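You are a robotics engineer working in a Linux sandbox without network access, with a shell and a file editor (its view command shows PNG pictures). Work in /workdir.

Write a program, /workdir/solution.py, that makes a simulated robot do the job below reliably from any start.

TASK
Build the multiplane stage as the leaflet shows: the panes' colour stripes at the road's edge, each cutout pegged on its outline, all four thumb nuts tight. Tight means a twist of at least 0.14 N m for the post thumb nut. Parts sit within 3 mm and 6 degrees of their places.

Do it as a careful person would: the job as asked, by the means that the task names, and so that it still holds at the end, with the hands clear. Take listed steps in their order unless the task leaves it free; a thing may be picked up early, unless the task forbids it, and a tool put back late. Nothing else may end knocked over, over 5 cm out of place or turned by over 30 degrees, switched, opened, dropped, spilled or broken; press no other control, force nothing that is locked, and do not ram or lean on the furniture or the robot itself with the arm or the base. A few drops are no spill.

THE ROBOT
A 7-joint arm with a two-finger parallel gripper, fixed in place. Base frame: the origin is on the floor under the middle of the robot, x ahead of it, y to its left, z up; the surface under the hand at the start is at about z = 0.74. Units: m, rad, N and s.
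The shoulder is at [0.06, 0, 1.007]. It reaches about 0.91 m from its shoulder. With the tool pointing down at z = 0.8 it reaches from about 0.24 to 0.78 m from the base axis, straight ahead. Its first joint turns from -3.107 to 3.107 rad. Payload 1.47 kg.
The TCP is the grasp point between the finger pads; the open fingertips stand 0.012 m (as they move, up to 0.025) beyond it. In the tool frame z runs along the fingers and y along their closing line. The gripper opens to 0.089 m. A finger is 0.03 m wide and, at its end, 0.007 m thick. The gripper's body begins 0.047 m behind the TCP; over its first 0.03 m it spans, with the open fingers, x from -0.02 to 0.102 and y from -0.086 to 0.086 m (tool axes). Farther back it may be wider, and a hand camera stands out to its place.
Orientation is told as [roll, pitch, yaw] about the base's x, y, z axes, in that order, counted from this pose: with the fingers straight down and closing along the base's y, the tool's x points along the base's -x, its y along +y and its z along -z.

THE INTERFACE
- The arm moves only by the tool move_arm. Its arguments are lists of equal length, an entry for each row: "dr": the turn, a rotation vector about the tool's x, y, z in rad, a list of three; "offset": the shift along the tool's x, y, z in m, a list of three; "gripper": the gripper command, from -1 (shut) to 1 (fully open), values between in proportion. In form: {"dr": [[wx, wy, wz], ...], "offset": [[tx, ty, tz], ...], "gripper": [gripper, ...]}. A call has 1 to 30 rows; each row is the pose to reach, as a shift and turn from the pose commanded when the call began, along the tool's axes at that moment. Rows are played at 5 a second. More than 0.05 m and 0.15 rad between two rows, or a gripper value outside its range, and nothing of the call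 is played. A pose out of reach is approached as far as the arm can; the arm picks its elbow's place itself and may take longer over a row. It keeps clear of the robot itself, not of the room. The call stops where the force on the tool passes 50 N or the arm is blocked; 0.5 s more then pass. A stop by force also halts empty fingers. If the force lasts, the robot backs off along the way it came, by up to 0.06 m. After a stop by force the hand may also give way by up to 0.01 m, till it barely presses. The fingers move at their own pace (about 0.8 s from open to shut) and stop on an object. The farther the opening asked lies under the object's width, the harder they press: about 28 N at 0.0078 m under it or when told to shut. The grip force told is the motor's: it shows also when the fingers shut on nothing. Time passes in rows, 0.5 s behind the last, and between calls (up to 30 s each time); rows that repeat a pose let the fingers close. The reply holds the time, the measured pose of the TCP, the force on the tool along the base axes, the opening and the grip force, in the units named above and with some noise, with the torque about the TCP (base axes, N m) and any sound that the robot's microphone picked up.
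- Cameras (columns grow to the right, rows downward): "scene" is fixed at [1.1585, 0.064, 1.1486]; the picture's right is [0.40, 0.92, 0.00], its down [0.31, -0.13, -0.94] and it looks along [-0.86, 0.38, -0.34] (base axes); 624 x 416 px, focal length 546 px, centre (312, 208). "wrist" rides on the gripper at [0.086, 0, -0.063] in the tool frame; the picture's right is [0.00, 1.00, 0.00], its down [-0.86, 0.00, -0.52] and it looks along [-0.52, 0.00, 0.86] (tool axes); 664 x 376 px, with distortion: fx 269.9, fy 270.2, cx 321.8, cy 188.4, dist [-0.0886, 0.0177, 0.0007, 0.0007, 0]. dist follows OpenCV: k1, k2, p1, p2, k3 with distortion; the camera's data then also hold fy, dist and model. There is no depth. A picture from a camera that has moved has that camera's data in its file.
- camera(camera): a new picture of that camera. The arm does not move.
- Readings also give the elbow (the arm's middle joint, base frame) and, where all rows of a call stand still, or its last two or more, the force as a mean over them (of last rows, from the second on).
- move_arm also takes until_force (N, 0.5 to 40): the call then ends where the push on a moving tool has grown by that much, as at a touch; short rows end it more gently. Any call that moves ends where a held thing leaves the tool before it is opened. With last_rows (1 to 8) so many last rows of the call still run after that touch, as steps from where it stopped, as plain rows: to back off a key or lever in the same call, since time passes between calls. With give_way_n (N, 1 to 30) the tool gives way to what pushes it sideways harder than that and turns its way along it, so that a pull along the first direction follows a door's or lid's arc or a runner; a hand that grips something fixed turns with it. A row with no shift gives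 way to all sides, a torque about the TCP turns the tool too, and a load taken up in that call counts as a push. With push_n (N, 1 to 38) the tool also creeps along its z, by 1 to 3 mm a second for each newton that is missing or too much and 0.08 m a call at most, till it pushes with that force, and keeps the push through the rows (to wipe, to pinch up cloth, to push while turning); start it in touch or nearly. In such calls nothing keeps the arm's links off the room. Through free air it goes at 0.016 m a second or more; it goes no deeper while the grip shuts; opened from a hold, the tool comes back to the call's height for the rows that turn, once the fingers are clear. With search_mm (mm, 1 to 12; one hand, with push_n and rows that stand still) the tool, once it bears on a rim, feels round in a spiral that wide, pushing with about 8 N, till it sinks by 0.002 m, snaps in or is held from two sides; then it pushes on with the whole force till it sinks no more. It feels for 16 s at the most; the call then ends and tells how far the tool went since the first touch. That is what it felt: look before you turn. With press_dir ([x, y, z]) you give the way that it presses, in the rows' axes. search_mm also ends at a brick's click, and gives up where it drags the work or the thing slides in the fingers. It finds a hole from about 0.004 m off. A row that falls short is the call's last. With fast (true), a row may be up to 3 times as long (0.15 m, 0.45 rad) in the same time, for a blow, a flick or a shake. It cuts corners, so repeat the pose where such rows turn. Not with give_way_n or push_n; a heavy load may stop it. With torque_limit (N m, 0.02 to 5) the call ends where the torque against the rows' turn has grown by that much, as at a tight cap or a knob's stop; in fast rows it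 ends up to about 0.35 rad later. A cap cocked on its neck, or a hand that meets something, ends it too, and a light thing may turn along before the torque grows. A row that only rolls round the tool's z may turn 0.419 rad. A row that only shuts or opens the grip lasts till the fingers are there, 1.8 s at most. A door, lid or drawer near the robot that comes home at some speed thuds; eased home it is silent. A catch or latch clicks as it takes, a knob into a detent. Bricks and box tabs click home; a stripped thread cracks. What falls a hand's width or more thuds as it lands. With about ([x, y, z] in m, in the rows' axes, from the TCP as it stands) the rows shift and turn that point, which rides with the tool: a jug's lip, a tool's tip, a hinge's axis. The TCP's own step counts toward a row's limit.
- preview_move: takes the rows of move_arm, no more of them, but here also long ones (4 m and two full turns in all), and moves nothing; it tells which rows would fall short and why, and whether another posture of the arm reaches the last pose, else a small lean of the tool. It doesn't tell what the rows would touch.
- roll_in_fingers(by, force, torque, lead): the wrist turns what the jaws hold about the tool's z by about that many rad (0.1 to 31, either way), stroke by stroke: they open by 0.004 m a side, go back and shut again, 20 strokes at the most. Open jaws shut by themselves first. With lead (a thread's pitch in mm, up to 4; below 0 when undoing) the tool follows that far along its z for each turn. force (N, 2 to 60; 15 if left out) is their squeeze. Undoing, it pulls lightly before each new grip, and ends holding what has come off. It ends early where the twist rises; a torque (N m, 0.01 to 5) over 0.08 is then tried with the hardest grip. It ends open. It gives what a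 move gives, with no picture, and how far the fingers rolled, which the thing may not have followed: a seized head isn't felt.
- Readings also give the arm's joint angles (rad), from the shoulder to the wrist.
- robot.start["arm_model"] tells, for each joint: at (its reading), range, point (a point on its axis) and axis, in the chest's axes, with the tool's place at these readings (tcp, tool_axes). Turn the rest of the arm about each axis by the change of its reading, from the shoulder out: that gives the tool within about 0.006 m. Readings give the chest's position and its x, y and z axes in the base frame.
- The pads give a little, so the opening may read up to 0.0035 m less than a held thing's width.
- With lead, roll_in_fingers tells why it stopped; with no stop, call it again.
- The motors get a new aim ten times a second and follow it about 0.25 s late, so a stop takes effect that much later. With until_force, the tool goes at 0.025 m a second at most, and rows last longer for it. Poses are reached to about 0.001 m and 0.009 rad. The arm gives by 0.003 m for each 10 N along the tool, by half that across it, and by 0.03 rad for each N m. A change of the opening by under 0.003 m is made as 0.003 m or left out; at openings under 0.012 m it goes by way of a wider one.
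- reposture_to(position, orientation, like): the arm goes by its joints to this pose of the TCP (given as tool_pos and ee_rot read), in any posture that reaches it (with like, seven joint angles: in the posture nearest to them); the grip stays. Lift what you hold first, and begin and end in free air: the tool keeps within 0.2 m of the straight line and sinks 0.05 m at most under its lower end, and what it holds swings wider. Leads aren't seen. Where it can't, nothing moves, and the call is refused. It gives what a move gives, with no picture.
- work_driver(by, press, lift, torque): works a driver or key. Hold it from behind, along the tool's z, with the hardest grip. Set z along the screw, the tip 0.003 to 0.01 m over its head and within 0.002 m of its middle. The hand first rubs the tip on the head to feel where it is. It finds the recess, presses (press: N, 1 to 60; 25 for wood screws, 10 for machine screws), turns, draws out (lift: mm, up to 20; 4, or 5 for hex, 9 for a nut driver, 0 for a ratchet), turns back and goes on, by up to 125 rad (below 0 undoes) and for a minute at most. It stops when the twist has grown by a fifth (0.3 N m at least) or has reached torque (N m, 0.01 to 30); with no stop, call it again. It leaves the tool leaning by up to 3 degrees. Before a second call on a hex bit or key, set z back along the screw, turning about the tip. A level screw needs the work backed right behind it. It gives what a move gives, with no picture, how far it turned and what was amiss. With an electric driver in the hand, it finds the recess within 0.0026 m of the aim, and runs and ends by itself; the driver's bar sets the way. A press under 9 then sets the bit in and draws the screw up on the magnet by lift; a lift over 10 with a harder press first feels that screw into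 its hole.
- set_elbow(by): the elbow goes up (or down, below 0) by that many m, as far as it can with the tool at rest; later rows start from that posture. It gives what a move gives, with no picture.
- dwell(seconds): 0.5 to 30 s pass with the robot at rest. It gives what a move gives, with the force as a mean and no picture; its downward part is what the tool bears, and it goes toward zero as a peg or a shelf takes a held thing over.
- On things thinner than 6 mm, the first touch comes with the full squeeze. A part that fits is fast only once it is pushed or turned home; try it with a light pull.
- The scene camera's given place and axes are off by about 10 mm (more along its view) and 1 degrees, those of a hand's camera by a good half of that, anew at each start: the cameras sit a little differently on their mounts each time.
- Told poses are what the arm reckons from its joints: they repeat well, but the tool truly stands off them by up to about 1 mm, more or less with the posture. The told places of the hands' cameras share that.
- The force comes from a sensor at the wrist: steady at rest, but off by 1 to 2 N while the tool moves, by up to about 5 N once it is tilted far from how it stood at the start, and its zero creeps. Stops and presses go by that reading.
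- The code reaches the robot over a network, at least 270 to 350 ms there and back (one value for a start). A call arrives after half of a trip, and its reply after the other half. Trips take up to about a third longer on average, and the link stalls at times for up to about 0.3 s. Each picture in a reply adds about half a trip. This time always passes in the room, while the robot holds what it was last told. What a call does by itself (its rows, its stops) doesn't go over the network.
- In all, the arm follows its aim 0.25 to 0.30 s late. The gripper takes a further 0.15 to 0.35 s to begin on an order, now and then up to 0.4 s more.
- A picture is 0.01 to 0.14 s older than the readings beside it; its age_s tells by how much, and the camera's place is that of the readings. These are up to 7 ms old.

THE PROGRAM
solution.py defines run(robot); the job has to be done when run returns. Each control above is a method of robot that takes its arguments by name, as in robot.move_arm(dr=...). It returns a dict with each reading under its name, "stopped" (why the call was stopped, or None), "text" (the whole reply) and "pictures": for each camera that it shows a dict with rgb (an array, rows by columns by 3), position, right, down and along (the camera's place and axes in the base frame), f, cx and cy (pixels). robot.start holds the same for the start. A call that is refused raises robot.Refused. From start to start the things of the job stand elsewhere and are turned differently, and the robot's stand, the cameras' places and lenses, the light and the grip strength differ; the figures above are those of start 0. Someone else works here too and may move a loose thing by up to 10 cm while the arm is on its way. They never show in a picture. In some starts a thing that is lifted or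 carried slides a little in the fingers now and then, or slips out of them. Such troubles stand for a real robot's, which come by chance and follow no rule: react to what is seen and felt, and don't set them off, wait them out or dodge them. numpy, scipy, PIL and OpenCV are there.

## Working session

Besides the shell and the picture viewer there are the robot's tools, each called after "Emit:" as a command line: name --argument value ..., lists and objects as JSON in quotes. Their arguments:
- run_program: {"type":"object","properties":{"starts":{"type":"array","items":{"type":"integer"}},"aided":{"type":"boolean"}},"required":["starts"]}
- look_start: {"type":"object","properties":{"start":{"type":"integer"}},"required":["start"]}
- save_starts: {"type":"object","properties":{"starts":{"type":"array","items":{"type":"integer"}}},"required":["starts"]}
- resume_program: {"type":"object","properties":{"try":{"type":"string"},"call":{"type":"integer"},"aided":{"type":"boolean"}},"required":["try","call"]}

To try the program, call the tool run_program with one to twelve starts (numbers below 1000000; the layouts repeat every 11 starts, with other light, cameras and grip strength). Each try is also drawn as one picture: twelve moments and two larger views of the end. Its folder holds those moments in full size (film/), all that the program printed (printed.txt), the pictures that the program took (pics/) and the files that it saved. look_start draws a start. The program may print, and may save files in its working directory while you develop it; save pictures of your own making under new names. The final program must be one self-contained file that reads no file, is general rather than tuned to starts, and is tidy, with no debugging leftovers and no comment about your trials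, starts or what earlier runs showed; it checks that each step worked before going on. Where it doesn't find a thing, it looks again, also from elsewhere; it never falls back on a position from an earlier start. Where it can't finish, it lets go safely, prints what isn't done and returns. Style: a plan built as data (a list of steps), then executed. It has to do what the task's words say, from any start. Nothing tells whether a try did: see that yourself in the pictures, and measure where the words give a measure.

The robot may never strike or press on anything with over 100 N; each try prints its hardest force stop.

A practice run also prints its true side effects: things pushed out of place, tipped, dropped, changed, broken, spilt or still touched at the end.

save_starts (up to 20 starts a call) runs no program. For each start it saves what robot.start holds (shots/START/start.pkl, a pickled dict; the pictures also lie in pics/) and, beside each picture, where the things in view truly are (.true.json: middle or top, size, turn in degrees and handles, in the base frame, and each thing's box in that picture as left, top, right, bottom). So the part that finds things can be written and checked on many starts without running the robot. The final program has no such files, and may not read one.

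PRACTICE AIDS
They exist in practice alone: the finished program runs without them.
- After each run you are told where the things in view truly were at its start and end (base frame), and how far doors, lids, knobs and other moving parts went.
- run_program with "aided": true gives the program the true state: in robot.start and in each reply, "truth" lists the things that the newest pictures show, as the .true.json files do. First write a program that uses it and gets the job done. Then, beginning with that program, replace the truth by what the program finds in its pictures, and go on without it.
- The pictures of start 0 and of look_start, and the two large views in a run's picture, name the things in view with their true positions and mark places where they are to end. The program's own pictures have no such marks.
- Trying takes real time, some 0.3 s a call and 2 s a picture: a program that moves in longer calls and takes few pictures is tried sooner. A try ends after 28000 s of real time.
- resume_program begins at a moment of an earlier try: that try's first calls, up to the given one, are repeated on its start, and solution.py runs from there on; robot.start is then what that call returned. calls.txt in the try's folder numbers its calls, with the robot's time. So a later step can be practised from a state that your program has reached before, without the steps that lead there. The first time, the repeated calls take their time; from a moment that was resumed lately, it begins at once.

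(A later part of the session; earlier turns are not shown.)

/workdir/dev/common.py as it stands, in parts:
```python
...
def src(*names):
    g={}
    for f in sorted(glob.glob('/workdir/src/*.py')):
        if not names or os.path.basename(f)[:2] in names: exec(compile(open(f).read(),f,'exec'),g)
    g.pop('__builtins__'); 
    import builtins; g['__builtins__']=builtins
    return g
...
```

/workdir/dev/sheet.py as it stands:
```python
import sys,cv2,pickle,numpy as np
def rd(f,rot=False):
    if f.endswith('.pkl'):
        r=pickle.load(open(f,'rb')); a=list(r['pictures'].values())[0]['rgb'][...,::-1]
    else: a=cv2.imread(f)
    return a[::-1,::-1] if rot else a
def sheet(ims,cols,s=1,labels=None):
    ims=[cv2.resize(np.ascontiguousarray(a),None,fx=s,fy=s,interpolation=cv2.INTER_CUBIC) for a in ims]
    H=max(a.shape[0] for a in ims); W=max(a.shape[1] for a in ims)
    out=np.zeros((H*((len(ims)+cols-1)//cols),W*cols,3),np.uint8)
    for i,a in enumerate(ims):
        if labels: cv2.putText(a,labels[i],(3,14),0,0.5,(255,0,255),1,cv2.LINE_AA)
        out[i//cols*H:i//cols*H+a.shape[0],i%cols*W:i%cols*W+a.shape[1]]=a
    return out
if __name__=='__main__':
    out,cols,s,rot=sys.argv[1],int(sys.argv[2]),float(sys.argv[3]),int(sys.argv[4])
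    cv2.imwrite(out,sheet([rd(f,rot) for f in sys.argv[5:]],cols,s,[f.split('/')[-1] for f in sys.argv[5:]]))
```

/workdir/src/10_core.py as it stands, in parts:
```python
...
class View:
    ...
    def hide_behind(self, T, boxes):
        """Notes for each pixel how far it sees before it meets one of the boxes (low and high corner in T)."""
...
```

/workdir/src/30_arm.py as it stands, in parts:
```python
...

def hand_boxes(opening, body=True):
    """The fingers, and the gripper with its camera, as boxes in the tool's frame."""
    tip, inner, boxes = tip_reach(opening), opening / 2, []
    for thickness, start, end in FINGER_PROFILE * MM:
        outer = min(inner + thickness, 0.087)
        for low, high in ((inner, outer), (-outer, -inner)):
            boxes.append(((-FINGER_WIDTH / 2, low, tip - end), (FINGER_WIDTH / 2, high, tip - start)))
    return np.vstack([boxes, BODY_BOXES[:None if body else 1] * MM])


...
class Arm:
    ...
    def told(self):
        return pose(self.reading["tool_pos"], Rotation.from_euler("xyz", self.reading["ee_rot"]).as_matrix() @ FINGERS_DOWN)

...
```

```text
at [0.345 0.543 0.907] err [ 0.3 -0.1 -0.6  0.5  3.7 -2.2] q [0.972, 0.674, 0.236, 1.257, -0.255, 1.375, -0.607] tw -0.74 swivel -0.023 20.1 None
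at [0.399 0.493 0.9  ] err [ 0.9 -0.1 -0.5  1.3  2.6  1.1] q [0.489, 0.586, 0.468, 1.52, 0.105, 1.148, -1.784] tw -1.72 swivel -0.045 23.7 None
CAL 0.8071593916299737 [0.35070287 0.52080617 0.7585486 ] [ 0.00012019 -0.00016633 -0.00722041] [ 1.64042129 -2.60537112 12.56352723  5.58496359 -2.89497714 -3.35566961]
clock: 26.3
tool_pos: [0.3979, 0.4918, 0.9002]
ee_rot: [0.0, 0.353, -0.511]
ft_force: [-0.5, -0.2, 0.1]
ft_torque: [0.03, -0.06, -0.02]
opening: 0.0888
grasp_force: 0.1
joint angles: [0.777, 0.543, 0.091, 1.513, 0.323, 1.182, -1.913]
elbow: [0.196, 0.1409, 1.231]
out of reach, approached as far as the arm can: row 1
chest position: [0.0001, 0.0, 1.0069]
chest axes: [[1.0, 0.0, 0.0], [0.0, 1.0, 0.0], [0.0, 0.0, 1.0]] 2.6000000000000014
at [0.079 0.397 0.99 ] err [-0.5 -0.3  0.6 -2.9 -3.8 -1.4] q [0.995, -0.576, 0.478, 2.555, 0.412, 0.796, -0.356] tw -0.04 swivel 0.081 29.4 None
at [0.3   0.396 0.989] err [ 0.7  1.1 -0.4 -1.9 -0.8  0.1] q [0.803, -0.236, 0.141, 2.314, 0.323, 0.799, -0.813] tw -0.57 swivel 0.009 32.8 None
at [0.52  0.394 0.989] err [ 0.2  0.2 -0.8 -2.  -2.3 -0.7] q [0.62, 0.29, -0.002, 1.686, 0.337, 0.986, -1.107] tw -0.89 swivel 0.004 36.2 None
at [0.698 0.416 0.988] err [ 0.2  0.7 -1.5  0.9 -2.1  1.8] q [0.682, 0.862, -0.229, 0.841, 0.201, 1.107, -0.077] tw -0.00 swivel 0.015 39.9 None

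start 17: the program ran to its end; ended at 40 s after 20 calls; force stops 0; side effects: none; picture: runs/008_start17/film.png
truly, at the start (base frame, m): tall riser middle [0.51, 0.507, 0.764], turned -172.0 degrees; tall riser middle [0.655, 0.37, 0.764], turned 0.0 degrees; pane with blue grips middle [0.703, 0.538, 0.762], turned 179.0 degrees; cloud cutout middle [0.425, 0.396, 0.758], turned 0.0 degrees; sun cutout middle [0.19, 0.29, 0.756], turned -30.0 degrees; medium riser middle [0.495, 0.37, 0.761], turned 0.0 degrees; medium riser middle [0.615, 0.37, 0.761], turned 0.0 degrees; pane with green grips middle [0.021, 0.394, 0.765], turned 175.0 degrees; house cutout middle [0.322, 0.271, 0.75], turned 99.0 degrees; tree cutout middle [0.21, 0.371, 0.755], turned -91.0 degrees; low riser middle [0.575, 0.37, 0.758], turned 0.0 degrees; low riser middle [0.733, 0.372, 0.756], turned -138.0 degrees; pane with purple grips middle [0.095, 0.535, 0.765], turned 0.0 degrees; skating cat cutout middle [0.426, 0.323, 0.758], turned 0.0 degrees; ramp cutout middle [0.317, 0.381, 0.757], turned -43.0 degrees; post thumb nut middle [0.221, 0.424, 0.755], turned -14.0 degrees
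truly, at the end (base frame, m): tall riser middle [0.51, 0.507, 0.764], turned -172.0 degrees; tall riser middle [0.655, 0.37, 0.764], turned 0.0 degrees; pane with blue grips middle [0.703, 0.538, 0.762], turned 179.0 degrees; cloud cutout middle [0.425, 0.396, 0.758], turned 0.0 degrees; sun cutout middle [0.19, 0.29, 0.756], turned -30.0 degrees; medium riser middle [0.495, 0.37, 0.761], turned 0.0 degrees; medium riser middle [0.615, 0.37, 0.761], turned 0.0 degrees; pane with green grips middle [0.021, 0.394, 0.765], turned 175.0 degrees; house cutout middle [0.322, 0.271, 0.75], turned 99.0 degrees; tree cutout middle [0.21, 0.371, 0.755], turned -91.0 degrees; low riser middle [0.575, 0.37, 0.758], turned 0.0 degrees; low riser middle [0.733, 0.372, 0.756], turned -138.0 degrees; pane with purple grips middle [0.095, 0.535, 0.765], turned 0.0 degrees; skating cat cutout middle [0.426, 0.323, 0.758], turned 0.0 degrees; ramp cutout middle [0.317, 0.381, 0.757], turned -43.0 degrees; post thumb nut middle [0.221, 0.424, 0.755], turned -14.0 degrees
at [0.314 0.463 0.971] err [ 0.3 -0.7  0.3 -0.2  4.1  2.5] q [1.15, -0.031, -0.08, 2.187, -0.002, 0.637, 0.002] tw -0.00 swivel -0.001 6.8 None
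0.5953269
at [0.305 0.554 0.901] err [ 0.4 -0.2  0.4  0.8 -3.6 -0.7] q [1.422, 0.576, -0.195, 1.471, -0.258, 1.182, 1.868] tw 1.71 swivel 0.017 11.4 None
at [0.377 0.534 0.908] err [ 1.5 -0.9 -0.  -1.6  5.3  1. ] q [0.955, 0.695, 0.061, 1.204, 0.08, 1.375, 0.702] tw 0.74 swivel -0.005 15.1 None
at [0.345 0.552 0.908] err [ 0.6  0.3  0.3  3.7 -4.1 -2.4] q [0.958, 0.705, 0.279, 1.211, -0.293, 1.389, -0.588] tw -0.74 swivel -0.027 19.5 None
at [0.398 0.502 0.901] err [ 0.2  0.   1.1  3.  -4.5 -0.2] q [0.454, 0.625, 0.543, 1.485, 0.038, 1.152, -1.737] tw -1.71 swivel -0.054 23.1 None
CAL 0.8034907265257583 [0.35099953 0.52022396 0.75916253] [ 8.01822715e-05  3.26002058e-05 -9.07754206e-04] [ 3.39743034  2.36675008  8.50235218 -6.77318995 -3.55906983 -0.81627736]
clock: 25.3
tool_pos: [0.3982, 0.5013, 0.9008]
ee_rot: [0.002, 0.348, -0.506]
ft_force: [0.1, 0.0, 0.0]
ft_torque: [0.0, 0.02, -0.01]
opening: 0.0888
grasp_force: 0.0
joint angles: [0.627, 0.583, 0.307, 1.48, 0.19, 1.166, -1.826]
elbow: [0.215, 0.132, 1.2239]
out of reach, approached as far as the arm can: row 1
chest position: [0.0001, 0.0001, 1.0072]
chest axes: [[1.0, 0.0, 0.0], [0.0, 1.0, 0.0], [0.0, 0.0, 1.0]] 2.1999999999999993
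at [0.08  0.395 0.99 ] err [-0.8 -0.  -0.8  1.6 -3.3  1.5] q [0.826, -0.641, 0.618, 2.55, 0.555, 0.846, -0.478] tw -0.06 swivel 0.112 28.3 None
at [0.3   0.395 0.991] err [-0.4  0.6  0.5 -1.3 -1.1  2.4] q [0.607, -0.25, 0.323, 2.313, 0.391, 0.817, -0.873] tw -0.58 swivel 0.023 32.1 None
at [0.521 0.395 0.99 ] err [-0.   0.5 -0.5  0.6 -2.2  2.2] q [0.456, 0.293, 0.187, 1.684, 0.272, 0.976, -1.075] tw -0.90 swivel -0.009 35.2 None
at [0.698 0.417 0.992] err [-0.4 -0.3  1.1  1.7  0.   3.1] q [0.616, 0.862, -0.086, 0.822, 0.075, 1.108, -0.031] tw -0.00 swivel 0.006 39.6 None

start 18: the program ran to its end; ended at 41 s after 20 calls; force stops 0; side effects: none; picture: runs/008_start18/film.png
truly, at the start (base frame, m): tall riser middle [0.485, 0.42, 0.764], turned 0.0 degrees; tall riser middle [0.751, 0.41, 0.755], turned 19.0 degrees; pane with blue grips middle [0.555, 0.585, 0.765], turned 0.0 degrees; cloud cutout middle [0.375, 0.446, 0.758], turned 0.0 degrees; sun cutout middle [0.18, 0.326, 0.751], turned 21.0 degrees; medium riser middle [0.445, 0.42, 0.761], turned 0.0 degrees; medium riser middle [0.565, 0.42, 0.761], turned 0.0 degrees; pane with green grips middle [0.025, 0.415, 0.765], turned -174.0 degrees; house cutout middle [0.276, 0.314, 0.747], turned -136.0 degrees; tree cutout middle [0.182, 0.422, 0.755], turned 120.0 degrees; low riser middle [0.525, 0.42, 0.758], turned 0.0 degrees; low riser middle [0.645, 0.42, 0.758], turned 0.0 degrees; pane with purple grips middle [0.045, 0.585, 0.765], turned 0.0 degrees; skating cat cutout middle [0.376, 0.373, 0.758], turned 0.0 degrees; ramp cutout middle [0.289, 0.446, 0.758], turned 0.0 degrees; post thumb nut middle [0.183, 0.532, 0.755], turned 0.0 degrees
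truly, at the end (base frame, m): tall riser middle [0.485, 0.42, 0.764], turned 0.0 degrees; tall riser middle [0.751, 0.41, 0.755], turned 19.0 degrees; pane with blue grips middle [0.555, 0.585, 0.765], turned 0.0 degrees; cloud cutout middle [0.375, 0.446, 0.758], turned 0.0 degrees; sun cutout middle [0.18, 0.326, 0.751], turned 21.0 degrees; medium riser middle [0.445, 0.42, 0.761], turned 0.0 degrees; medium riser middle [0.565, 0.42, 0.761], turned 0.0 degrees; pane with green grips middle [0.025, 0.415, 0.765], turned -174.0 degrees; house cutout middle [0.276, 0.314, 0.747], turned -136.0 degrees; tree cutout middle [0.182, 0.422, 0.755], turned 120.0 degrees; low riser middle [0.525, 0.42, 0.758], turned 0.0 degrees; low riser middle [0.645, 0.42, 0.758], turned 0.0 degrees; pane with purple grips middle [0.045, 0.585, 0.765], turned 0.0 degrees; skating cat cutout middle [0.376, 0.373, 0.758], turned 0.0 degrees; ramp cutout middle [0.289, 0.446, 0.758], turned 0.0 degrees; post thumb nut middle [0.183, 0.532, 0.755], turned 0.0 degrees
at [0.27  0.547 0.97 ] err [ 0.1  0.9 -0.2  3.6  2.4  3.4] q [0.979, 0.159, 0.232, 1.963, -0.056, 0.672, 0.035] tw -0.00 swivel -0.010 6.8 None
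0.7453175
at [0.25  0.585 0.9  ] err [-0.2 -0.7 -0.8  0.9  0.7 -0.7] q [1.414, 0.611, -0.052, 1.401, -0.333, 1.22, 1.901] tw 1.71 swivel 0.002 11.6 None
at [0.322 0.574 0.908] err [ 0.5 -0.9  0.4 -0.9 -0.4  0.9] q [0.979, 0.757, 0.202, 1.114, -0.021, 1.41, 0.756] tw 0.74 swivel -0.017 15.3 None
at [0.29  0.588 0.907] err [-0.2  0.4 -0.7  0.  -1.2  2.4] q [1.012, 0.787, 0.396, 1.098, -0.384, 1.456, -0.564] tw -0.75 swivel -0.036 20.0 None
at [0.348 0.544 0.9  ] err [ 0.2 -0.2 -0.   2.7 -3.2 -4.4] q [0.463, 0.726, 0.717, 1.414, -0.117, 1.182, -1.641] tw -1.71 swivel -0.074 23.6 None
CAL 0.7694568709054541 [0.29829645 0.56953863 0.75861561] [ 1.17055287e-04 -2.12801157e-05 -2.16689785e-03] [-2.19197982 -1.35066895 -5.53893327  5.39239264  3.17040969 -4.68787358]
clock: 26.2
tool_pos: [0.3483, 0.5451, 0.9008]
ee_rot: [0.002, 0.349, -0.401]
ft_force: [0.3, -0.3, 0.3]
ft_torque: [0.06, 0.06, 0.01]
opening: 0.0887
grasp_force: 0.1
joint angles: [0.735, 0.63, 0.318, 1.408, 0.171, 1.19, -1.808]
elbow: [0.2072, 0.1551, 1.2141]
out of reach, approached as far as the arm can: row 1
chest position: [-0.0, 0.0, 1.007]
chest axes: [[1.0, 0.0, 0.0001], [0.0, 1.0, 0.0], [-0.0001, 0.0, 1.0]] 2.599999999999998
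at [0.029 0.443 0.989] err [ 1.1 -1.2 -0.9 -2.   2.5 -1.8] q [0.948, -0.417, 0.653, 2.416, 0.358, 0.742, -0.192] tw 0.08 swivel 0.077 29.5 None
at [0.25  0.444 0.99 ] err [ 1.6  0.7  0.3 -5.6  4.6  0.5] q [0.777, -0.183, 0.321, 2.264, 0.311, 0.766, -0.658] tw -0.43 swivel 0.018 33.0 None
at [0.469 0.443 0.991] err [ 0.7 -0.   0.9 -3.8 -2.9  3.1] q [0.599, 0.267, 0.168, 1.726, 0.251, 0.929, -0.946] tw -0.78 swivel -0.007 36.4 None
at [0.655 0.424 0.99 ] err [ 0.1  0.3  0.5 -5.1 -2.6  2.4] q [0.482, 0.956, 0.131, 0.618, 0.185, 1.389, -1.04] tw -0.99 swivel -0.004 39.7 None

start 19: the program crashed; ended at 5 s after 3 calls; force stops 0; side effects: none; picture: runs/008_start19/film.png
truly, at the start (base frame, m): tall riser middle [0.32, -0.485, 0.764], turned -90.0 degrees; tall riser middle [0.332, -0.755, 0.755], turned 77.0 degrees; pane with blue grips middle [0.485, -0.555, 0.765], turned -90.0 degrees; cloud cutout middle [0.347, -0.375, 0.758], turned -90.0 degrees; sun cutout middle [0.269, -0.23, 0.757], turned -105.0 degrees; medium riser middle [0.32, -0.445, 0.761], turned -90.0 degrees; medium riser middle [0.286, -0.581, 0.761], turned -70.0 degrees; pane with green grips middle [0.315, -0.045, 0.765], turned -90.0 degrees; house cutout middle [0.273, -0.29, 0.758], turned -90.0 degrees; tree cutout middle [0.368, -0.22, 0.757], turned -101.0 degrees; low riser middle [0.32, -0.525, 0.758], turned -90.0 degrees; low riser middle [0.32, -0.645, 0.758], turned -90.0 degrees; pane with purple grips middle [0.485, 0.036, 0.764], turned 92.0 degrees; skating cat cutout middle [0.273, -0.375, 0.758], turned -90.0 degrees; ramp cutout middle [0.346, -0.289, 0.758], turned -90.0 degrees; post thumb nut middle [0.432, -0.183, 0.755], turned -90.0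 degrees
truly, at the end (base frame, m): tall riser middle [0.32, -0.485, 0.764], turned -90.0 degrees; tall riser middle [0.332, -0.755, 0.755], turned 77.0 degrees; pane with blue grips middle [0.485, -0.555, 0.765], turned -90.0 degrees; cloud cutout middle [0.347, -0.375, 0.758], turned -90.0 degrees; sun cutout middle [0.269, -0.23, 0.757], turned -105.0 degrees; medium riser middle [0.32, -0.445, 0.761], turned -90.0 degrees; medium riser middle [0.286, -0.581, 0.761], turned -70.0 degrees; pane with green grips middle [0.315, -0.045, 0.765], turned -90.0 degrees; house cutout middle [0.273, -0.29, 0.758], turned -90.0 degrees; tree cutout middle [0.368, -0.22, 0.757], turned -101.0 degrees; low riser middle [0.32, -0.525, 0.758], turned -90.0 degrees; low riser middle [0.32, -0.645, 0.758], turned -90.0 degrees; pane with purple grips middle [0.485, 0.036, 0.764], turned 92.0 degrees; skating cat cutout middle [0.273, -0.375, 0.758], turned -90.0 degrees; ramp cutout middle [0.346, -0.289, 0.758], turned -90.0 degrees; post thumb nut middle [0.432, -0.183, 0.755], turned -90.0 degrees
Traceback (most recent call last):
  File "solution.py", line 751, in run
    travel(a,overlook(S[:3,3],bearing(S[:3,3])-np.pi,20*DEG,0.30)); V=[look('first')]
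    ~~~~~~^^^^^^^^^^^^^^^^^^^^^^^^^^^^^^^^^^^^^^^^^^^^^^^^^^^^^^^^
  File "solution.py", line 741, in travel
    r=a.move(raised(a.aim,max(0,z-a.aim[2,3])),raised(goal,max(0,z-goal[2,3])),goal)
  File "solution.py", line 710, in move
    return self.follow(poses[1:], **options)
           ~~~~~~~~~~~^^^^^^^^^^^^^^^^^^^^^^
  File "solution.py", line 687, in follow
    self.reading = self.robot.move_arm(dr=[rotvec(row).tolist() for row in rows],
                   ~~~~~~~~~~~~~~~~~~~^^^^^^^^^^^^^^^^^^^^^^^^^^^^^^^^^^^^^^^^^^^
Refused: row 1 steps farther than a row can; nothing moved

start 20: the program ran to its end; ended at 40 s after 20 calls; force stops 0; side effects: none; picture: runs/008_start20/film.png
truly, at the start (base frame, m): tall riser middle [0.535, 0.42, 0.764], turned 0.0 degrees; tall riser middle [0.735, 0.467, 0.762], turned 70.0 degrees; pane with blue grips middle [0.605, 0.585, 0.765], turned 0.0 degrees; cloud cutout middle [0.408, 0.466, 0.755], turned -1.0 degrees; sun cutout middle [0.248, 0.323, 0.747], turned -13.0 degrees; medium riser middle [0.479, 0.414, 0.761], turned -176.0 degrees; medium riser middle [0.615, 0.42, 0.761], turned 0.0 degrees; pane with green grips middle [0.095, 0.415, 0.765], turned 0.0 degrees; house cutout middle [0.338, 0.326, 0.752], turned -53.0 degrees; tree cutout middle [0.255, 0.445, 0.758], turned 0.0 degrees; low riser middle [0.575, 0.42, 0.758], turned 0.0 degrees; low riser middle [0.802, 0.361, 0.749], turned 119.0 degrees; pane with purple grips middle [0.095, 0.585, 0.765], turned 0.0 degrees; skating cat cutout middle [0.426, 0.373, 0.758], turned 0.0 degrees; ramp cutout middle [0.339, 0.446, 0.758], turned 0.0 degrees; post thumb nut middle [0.238, 0.501, 0.755], turned -96.0 degrees
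truly, at the end (base frame, m): tall riser middle [0.535, 0.42, 0.764], turned 0.0 degrees; tall riser middle [0.735, 0.467, 0.762], turned 70.0 degrees; pane with blue grips middle [0.605, 0.585, 0.765], turned 0.0 degrees; cloud cutout middle [0.408, 0.466, 0.755], turned -1.0 degrees; sun cutout middle [0.248, 0.323, 0.747], turned -13.0 degrees; medium riser middle [0.479, 0.414, 0.761], turned -176.0 degrees; medium riser middle [0.615, 0.42, 0.761], turned 0.0 degrees; pane with green grips middle [0.095, 0.415, 0.765], turned 0.0 degrees; house cutout middle [0.338, 0.326, 0.752], turned -53.0 degrees; tree cutout middle [0.255, 0.445, 0.758], turned 0.0 degrees; low riser middle [0.575, 0.42, 0.758], turned 0.0 degrees; low riser middle [0.802, 0.361, 0.749], turned 119.0 degrees; pane with purple grips middle [0.095, 0.585, 0.765], turned 0.0 degrees; skating cat cutout middle [0.426, 0.373, 0.758], turned 0.0 degrees; ramp cutout middle [0.339, 0.446, 0.758], turned 0.0 degrees; post thumb nut middle [0.238, 0.501, 0.755], turned -96.0 degrees
at [0.336 0.546 0.97 ] err [-0.1  0.2 -0.2 -0.9  1.2  0.1] q [1.218, 0.243, -0.126, 1.848, 0.047, 0.707, -0.03] tw 0.00 swivel 0.007 6.6 None
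0.61551756
at [0.307 0.596 0.899] err [-0.2  0.2 -1.1  5.9  1.1  4.2] q [1.566, 0.771, -0.433, 1.215, -0.051, 1.253, 1.73] tw 1.70 swivel 0.040 11.4 None
at [0.379 0.579 0.908] err [ 0.6 -0.3  0.1 -2.5 -4.8  0. ] q [1.075, 0.944, -0.108, 0.782, 0.194, 1.555, 0.681] tw 0.75 swivel 0.007 15.0 None
at [0.347 0.595 0.907] err [-0.3  0.1 -0.5 -2.1  3.8 -1. ] q [1.15, 0.949, 0.033, 0.77, -0.138, 1.562, -0.698] tw -0.75 swivel -0.002 19.6 None
at [0.402 0.547 0.9  ] err [-0.3 -0.2 -0.1  6.6 -1.2  1. ] q [0.716, 0.745, 0.284, 1.216, 0.164, 1.26, -1.792] tw -1.71 swivel -0.025 23.3 None
CAL 0.7548526248595054 [0.35087216 0.56935877 0.75927445] [ 1.51648865e-04 -2.11564809e-06  4.90055414e-03] [-1.63332571  1.37448947  2.6870801  -2.33005153  2.4336514   6.63697495]
clock: 25.5
tool_pos: [0.4015, 0.5482, 0.9005]
ee_rot: [0.006, 0.351, -0.473]
ft_force: [-0.3, 0.2, -0.1]
ft_torque: [-0.02, -0.06, 0.01]
opening: 0.0887
grasp_force: 0.2
joint angles: [0.716, 0.745, 0.283, 1.216, 0.164, 1.258, -1.791]
elbow: [0.228, 0.1659, 1.1879]
out of reach, approached as far as the arm can: row 1
chest position: [0.0001, 0.0, 1.0071]
chest axes: [[1.0, 0.0, 0.0], [0.0, 1.0, 0.0], [0.0, 0.0, 1.0]] 2.1999999999999993
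at [0.081 0.443 0.991] err [-0.1  0.8  0.3 -7.4 -6.5 -4.8] q [0.923, -0.391, 0.555, 2.412, 0.339, 0.749, -0.307] tw -0.05 swivel 0.062 28.6 None
at [0.303 0.444 0.991] err [ 1.3  0.7  0.5 -3.   4.7 -1.2] q [0.742, -0.091, 0.26, 2.166, 0.295, 0.794, -0.747] tw -0.54 swivel 0.008 32.0 None
at [0.522 0.445 0.991] err [ 0.4  0.3  0.7 -3.5  3.3 -1.3] q [0.569, 0.414, 0.145, 1.511, 0.244, 1.012, -0.986] tw -0.84 swivel -0.008 35.4 None
at [0.682 0.455 0.99 ] err [-0.5  1.3 -0.3 -8.3 -0.7  1.9] q [0.675, 0.969, -0.122, 0.634, 0.101, 1.197, -0.028] tw -0.00 swivel 0.006 39.0 None

start 21: the program ran to its end; ended at 41 s after 20 calls; force stops 0; side effects: none; picture: runs/008_start21/film.png
truly, at the start (base frame, m): tall riser middle [0.535, 0.37, 0.764], turned 0.0 degrees; tall riser middle [0.655, 0.37, 0.764], turned 0.0 degrees; pane with blue grips middle [0.605, 0.535, 0.765], turned 0.0 degrees; cloud cutout middle [0.425, 0.396, 0.758], turned 0.0 degrees; sun cutout middle [0.255, 0.277, 0.751], turned 62.0 degrees; medium riser middle [0.495, 0.37, 0.761], turned 0.0 degrees; medium riser middle [0.615, 0.37, 0.761], turned 0.0 degrees; pane with green grips middle [0.095, 0.365, 0.765], turned 0.0 degrees; house cutout middle [0.338, 0.294, 0.756], turned -116.0 degrees; tree cutout middle [0.255, 0.395, 0.758], turned 0.0 degrees; low riser middle [0.575, 0.37, 0.758], turned 0.0 degrees; low riser middle [0.741, 0.399, 0.755], turned -154.0 degrees; pane with purple grips middle [0.057, 0.548, 0.763], turned -84.0 degrees; skating cat cutout middle [0.426, 0.323, 0.758], turned 0.0 degrees; ramp cutout middle [0.339, 0.396, 0.758], turned 0.0 degrees; post thumb nut middle [0.233, 0.482, 0.755], turned 0.0 degrees
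truly, at the end (base frame, m): tall riser middle [0.535, 0.37, 0.764], turned 0.0 degrees; tall riser middle [0.655, 0.37, 0.764], turned 0.0 degrees; pane with blue grips middle [0.605, 0.535, 0.765], turned 0.0 degrees; cloud cutout middle [0.425, 0.396, 0.758], turned 0.0 degrees; sun cutout middle [0.255, 0.277, 0.751], turned 62.0 degrees; medium riser middle [0.495, 0.37, 0.761], turned 0.0 degrees; medium riser middle [0.615, 0.37, 0.761], turned 0.0 degrees; pane with green grips middle [0.095, 0.365, 0.765], turned 0.0 degrees; house cutout middle [0.338, 0.294, 0.756], turned -116.0 degrees; tree cutout middle [0.255, 0.395, 0.758], turned 0.0 degrees; low riser middle [0.575, 0.37, 0.758], turned 0.0 degrees; low riser middle [0.741, 0.399, 0.755], turned -154.0 degrees; pane with purple grips middle [0.057, 0.548, 0.763], turned -84.0 degrees; skating cat cutout middle [0.426, 0.323, 0.758], turned 0.0 degrees; ramp cutout middle [0.339, 0.396, 0.758], turned 0.0 degrees; post thumb nut middle [0.233, 0.482, 0.755], turned 0.0 degrees
at [0.32  0.487 0.97 ] err [ 0.   0.5 -0.3  4.1 -0.8  2.9] q [1.449, 0.051, -0.375, 2.101, 0.035, 0.642, -0.028] tw -0.00 swivel 0.005 7.1 None
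0.31508598
at [0.303 0.546 0.899] err [ 0.9 -0.5 -1.2  2.  -0.4 -0.5] q [1.674, 0.602, -0.529, 1.518, -0.063, 1.143, 1.752] tw 1.72 swivel 0.052 11.7 None
at [0.373 0.527 0.907] err [ 0.5 -0.8 -0.7  0.   3.3  1.4] q [1.164, 0.681, -0.265, 1.248, 0.281, 1.382, 0.59] tw 0.74 swivel 0.026 15.3 None
at [0.343 0.545 0.908] err [ 0.8 -0.  -0.   0.8  2.9 -3.1] q [1.176, 0.665, -0.065, 1.255, -0.075, 1.356, -0.705] tw -0.74 swivel 0.005 19.9 None
at [0.396 0.495 0.9  ] err [ 0.9 -0.4 -0.2 -2.5 -2.9 -1.6] q [0.703, 0.555, 0.194, 1.503, 0.258, 1.176, -1.873] tw -1.71 swivel -0.016 23.4 None
CAL 0.8290450987070427 [0.34934895 0.52047774 0.75894384] [ 9.54766233e-05 -2.29582113e-05  5.72319841e-03] [-0.40901956  0.49862748 -2.12037617 -1.57728242  0.7757437  -3.48536742]
clock: 25.7
tool_pos: [0.3968, 0.4944, 0.9007]
ee_rot: [-0.003, 0.346, -0.508]
ft_force: [0.2, 0.2, 0.3]
ft_torque: [-0.02, 0.01, 0.03]
opening: 0.0888
grasp_force: 0.0
joint angles: [0.705, 0.553, 0.194, 1.503, 0.258, 1.175, -1.871]
elbow: [0.204, 0.136, 1.229]
out of reach, approached as far as the arm can: row 1
chest position: [-0.0001, 0.0, 1.007]
chest axes: [[1.0, 0.0, 0.0], [0.0, 1.0, 0.0], [0.0, 0.0, 1.0]] 2.3000000000000007
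at [0.08  0.394 0.989] err [ 0.   0.5 -0.7  5.  -0.4 -3. ] q [0.923, -0.611, 0.532, 2.566, 0.485, 0.813, -0.431] tw -0.06 swivel 0.094 28.8 None
at [0.3   0.393 0.989] err [-0.1 -0.9 -1.   4.3  1.9  0.6] q [0.719, -0.241, 0.213, 2.316, 0.363, 0.806, -0.86] tw -0.59 swivel 0.014 31.9 None
at [0.521 0.397 0.991] err [ 0.4  1.3  1.   4.5 -1.6 -2.4] q [0.553, 0.298, 0.075, 1.67, 0.316, 0.988, -1.101] tw -0.90 swivel -0.002 35.9 None
at [0.697 0.419 0.989] err [-0.3 -1.  -1.2  2.5 -0.8 -2.4] q [0.656, 0.876, -0.173, 0.808, 0.154, 1.115, -0.054] tw 0.00 swivel 0.011 40.2 None
```

```bash
cd /workdir; ls runs; cat runs/*_start11/printed.txt
```

```text
002_start0
003_start0
004_start4
005_start4
006_start4
007_start4
008_start11
008_start12
008_start13
008_start14
008_start15
008_start16
008_start17
008_start18
008_start19
008_start20
008_start21
at [0.285 0.477 0.971] err [-0.2  0.1  0.4  2.4 -3.   0.6] q [1.157, -0.031, -0.03, 2.19, -0.002, 0.632, -0.002] tw -0.00 swivel -0.001 6.7 None
0.74556607
at [0.251 0.541 0.9  ] err [-0.2  0.3  0.1  1.4  1.7  2.9] q [1.44, 0.463, -0.106, 1.637, -0.323, 1.136, 1.923] tw 1.72 swivel 0.006 11.4 None
at [0.323 0.526 0.907] err [ 0.4 -1.3 -0.7  2.2 -2.5 -0.1] q [0.99, 0.562, 0.098, 1.426, 0.066, 1.286, 0.703] tw 0.74 swivel -0.009 15.0 None
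at [0.291 0.542 0.907] err [-0.5  0.6 -0.6 -4.3  3.6 -3.3] q [0.97, 0.593, 0.33, 1.401, -0.297, 1.332, -0.569] tw -0.74 swivel -0.033 19.6 None
at [0.349 0.496 0.9  ] err [ 0.6 -0.4 -0.1  4.   2.7 -3. ] q [0.469, 0.522, 0.552, 1.641, 0.094, 1.107, -1.784] tw -1.72 swivel -0.052 23.1 None
CAL 0.7866330786656761 [0.2997566  0.51991759 0.75850552] [ 1.07695153e-04 -3.54104413e-05 -3.65227096e-03] [ 0.63451495 -1.05062525 -0.0483565   8.07118112 -2.95205177 -0.99667194]
clock: 25.6
tool_pos: [0.3499, 0.4957, 0.8999]
ee_rot: [0.0, 0.353, -0.435]
ft_force: [-0.2, 0.6, -0.7]
ft_torque: [-0.08, 0.01, 0.03]
opening: 0.0888
grasp_force: 0.1
joint angles: [0.717, 0.473, 0.243, 1.635, 0.262, 1.127, -1.89]
elbow: [0.1871, 0.1271, 1.244]
out of reach, approached as far as the arm can: row 1
chest position: [-0.0001, 0.0001, 1.007]
chest axes: [[1.0, 0.0, 0.0], [0.0, 1.0, 0.0], [0.0, 0.0, 1.0]] 2.5
at [0.028 0.394 0.989] err [-0.9 -1.5 -0.3  0.2 -5.1  0.5] q [0.913, -0.668, 0.674, 2.55, 0.548, 0.843, -0.332] tw 0.09 swivel 0.127 28.7 None
at [0.249 0.395 0.99 ] err [-0.1  0.6  0.3  0.8 -2.4  2.6] q [0.705, -0.353, 0.328, 2.405, 0.4, 0.803, -0.78] tw -0.48 swivel 0.033 32.1 None
at [0.47  0.393 0.99 ] err [ 1.  -0.7  0.5 -2.3 -3.7  0.8] q [0.532, 0.159, 0.152, 1.862, 0.305, 0.922, -1.051] tw -0.84 swivel -0.003 35.4 None
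at [0.675 0.387 0.99 ] err [-0.9  1.1 -0.2 -2.3 -1.5  3.3] q [0.424, 0.939, 0.112, 0.651, 0.216, 1.396, -1.108] tw -1.04 swivel -0.003 38.7 None
```

```bash
cd /workdir
cat > dev/data.py <<'E'
from common import *
def load(g,k):
    f=sorted(glob.glob(f'/workdir/runs/*_start{k}/data.pkl'))[-1]; d=pickle.load(open(f,'rb')); V=[]
    for tag,p,op,tr in d['log']:
        v=g['View'](p,d['eye']); v.tool=v.told@g['inv'](g['MOUNT']); v.hide_behind(v.tool,g['hand_boxes'](op+.001,False)); v.tag=tag; V.append(v)
    d['V']=V
    th=json.load(open(glob.glob(f'/workdir/shots/{k%11}/pics/*wrist.true.json')[0]))['things']
    def nm(n):
        return n.replace(' cutout','').replace('skating ','').replace('post ','') if 'pane' not in n else n.split()[2]+' pane'
    d['things']=[dict(t,name=nm(t['name'])) for t in th]
    return d
E
cd dev; python - <<'E'
from data import *
g=src('10','20','25','30'); ims=[]
for k in (13,17,21):
    d=load(g,k); ims+=[v.image[::-1,::-1,::-1].astype(np.uint8) for v in d['V'] if v.tag=='survey']
ims=[ims[i*4+j] for j in range(4) for i in range(3)]
cv2.imwrite('/workdir/tmp/a.png',sheet([a[::-1,::-1] for a in ims],3,0.8))
E
```

```text
(no output)
```

View /workdir/tmp/a.png

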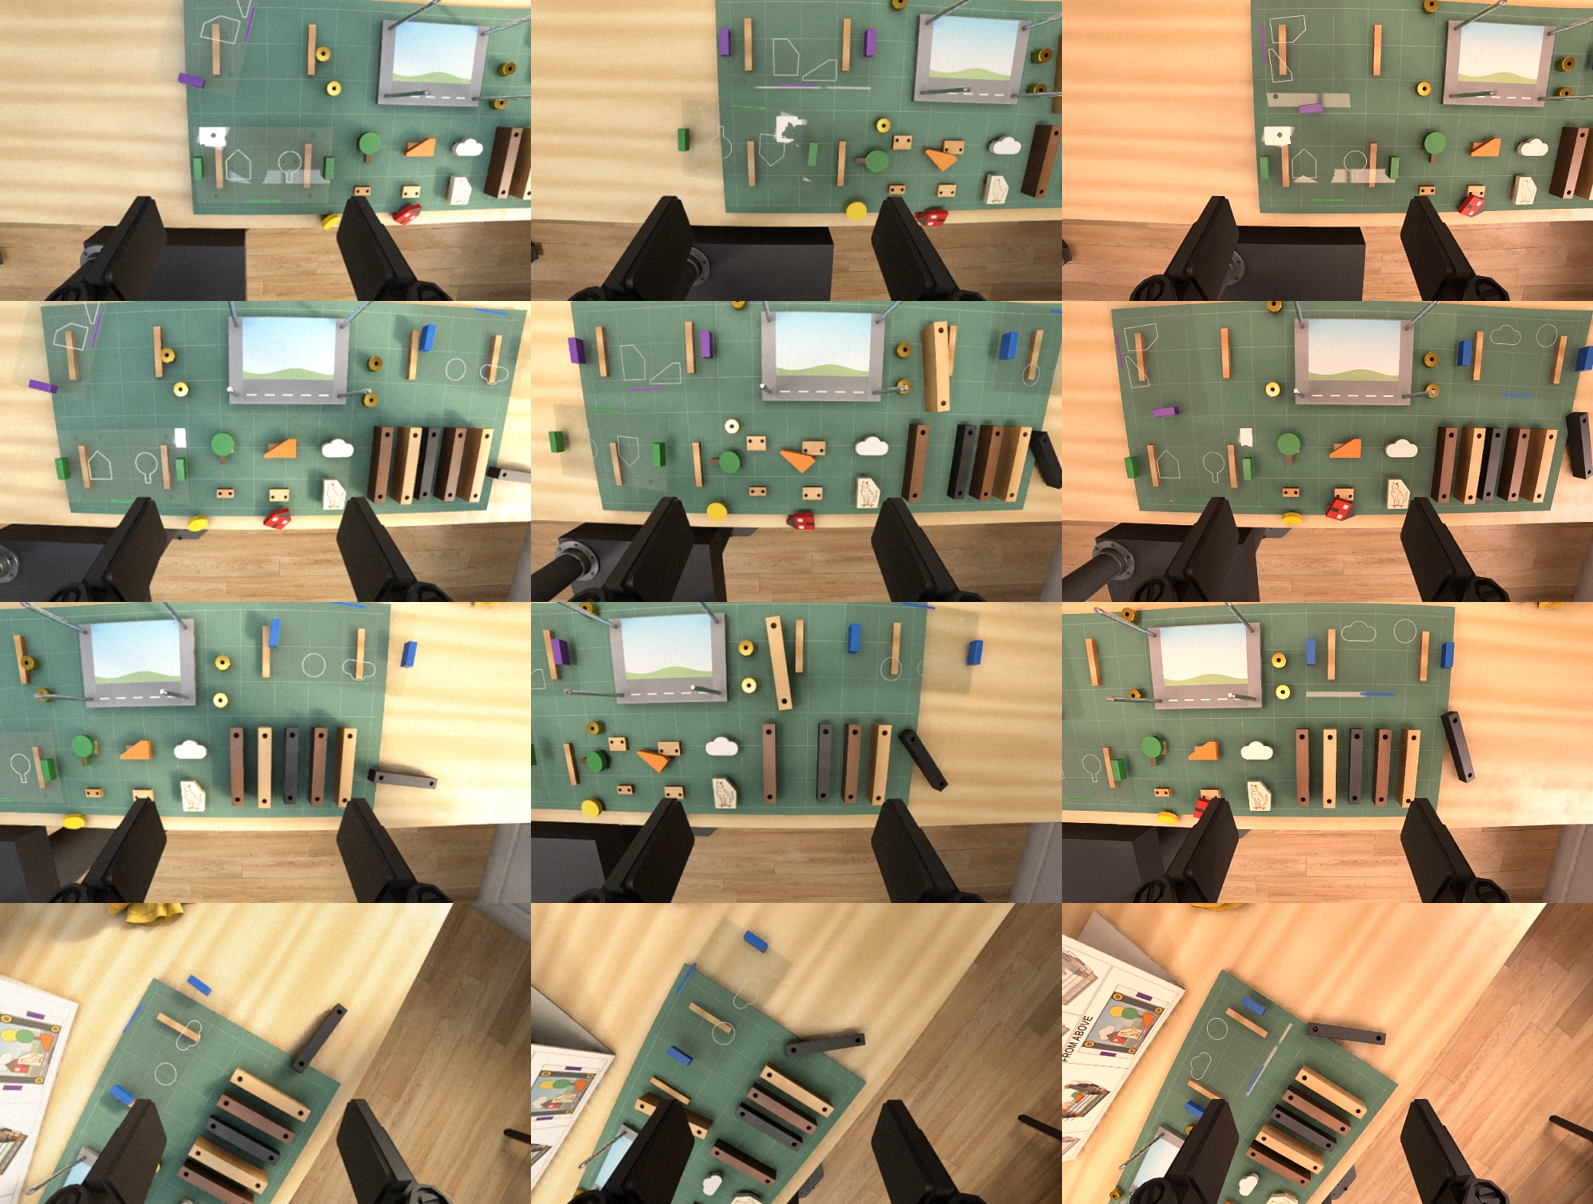

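```bash
cd /workdir; ls; ls src dev; wc -l src/*.py dev/*.py
```

```text
dev
pics
runs
shots
solution.py
src
start0
tmp
dev:
ba.py
cal0.py
cal1.py
cal2.py
cal3.py
cam.py
common.py
data.py
exlib.py
sheet.py
shp.py
t_base.py
up.py
x1.py
x2.py
x3.py
x4.py

src:
10_core.py
20_shapes.py
25_search.py
30_arm.py
  283 src/10_core.py
  164 src/20_shapes.py
   91 src/25_search.py
  199 src/30_arm.py
   27 dev/ba.py
   21 dev/cal0.py
   41 dev/cal1.py
   33 dev/cal2.py
   24 dev/cal3.py
   26 dev/cam.py
   35 dev/common.py
   11 dev/data.py
   39 dev/exlib.py
   17 dev/sheet.py
   13 dev/shp.py
   13 dev/t_base.py
    6 dev/up.py
   55 dev/x1.py
   67 dev/x2.py
   72 dev/x3.py
   24 dev/x4.py
 1261 total
```

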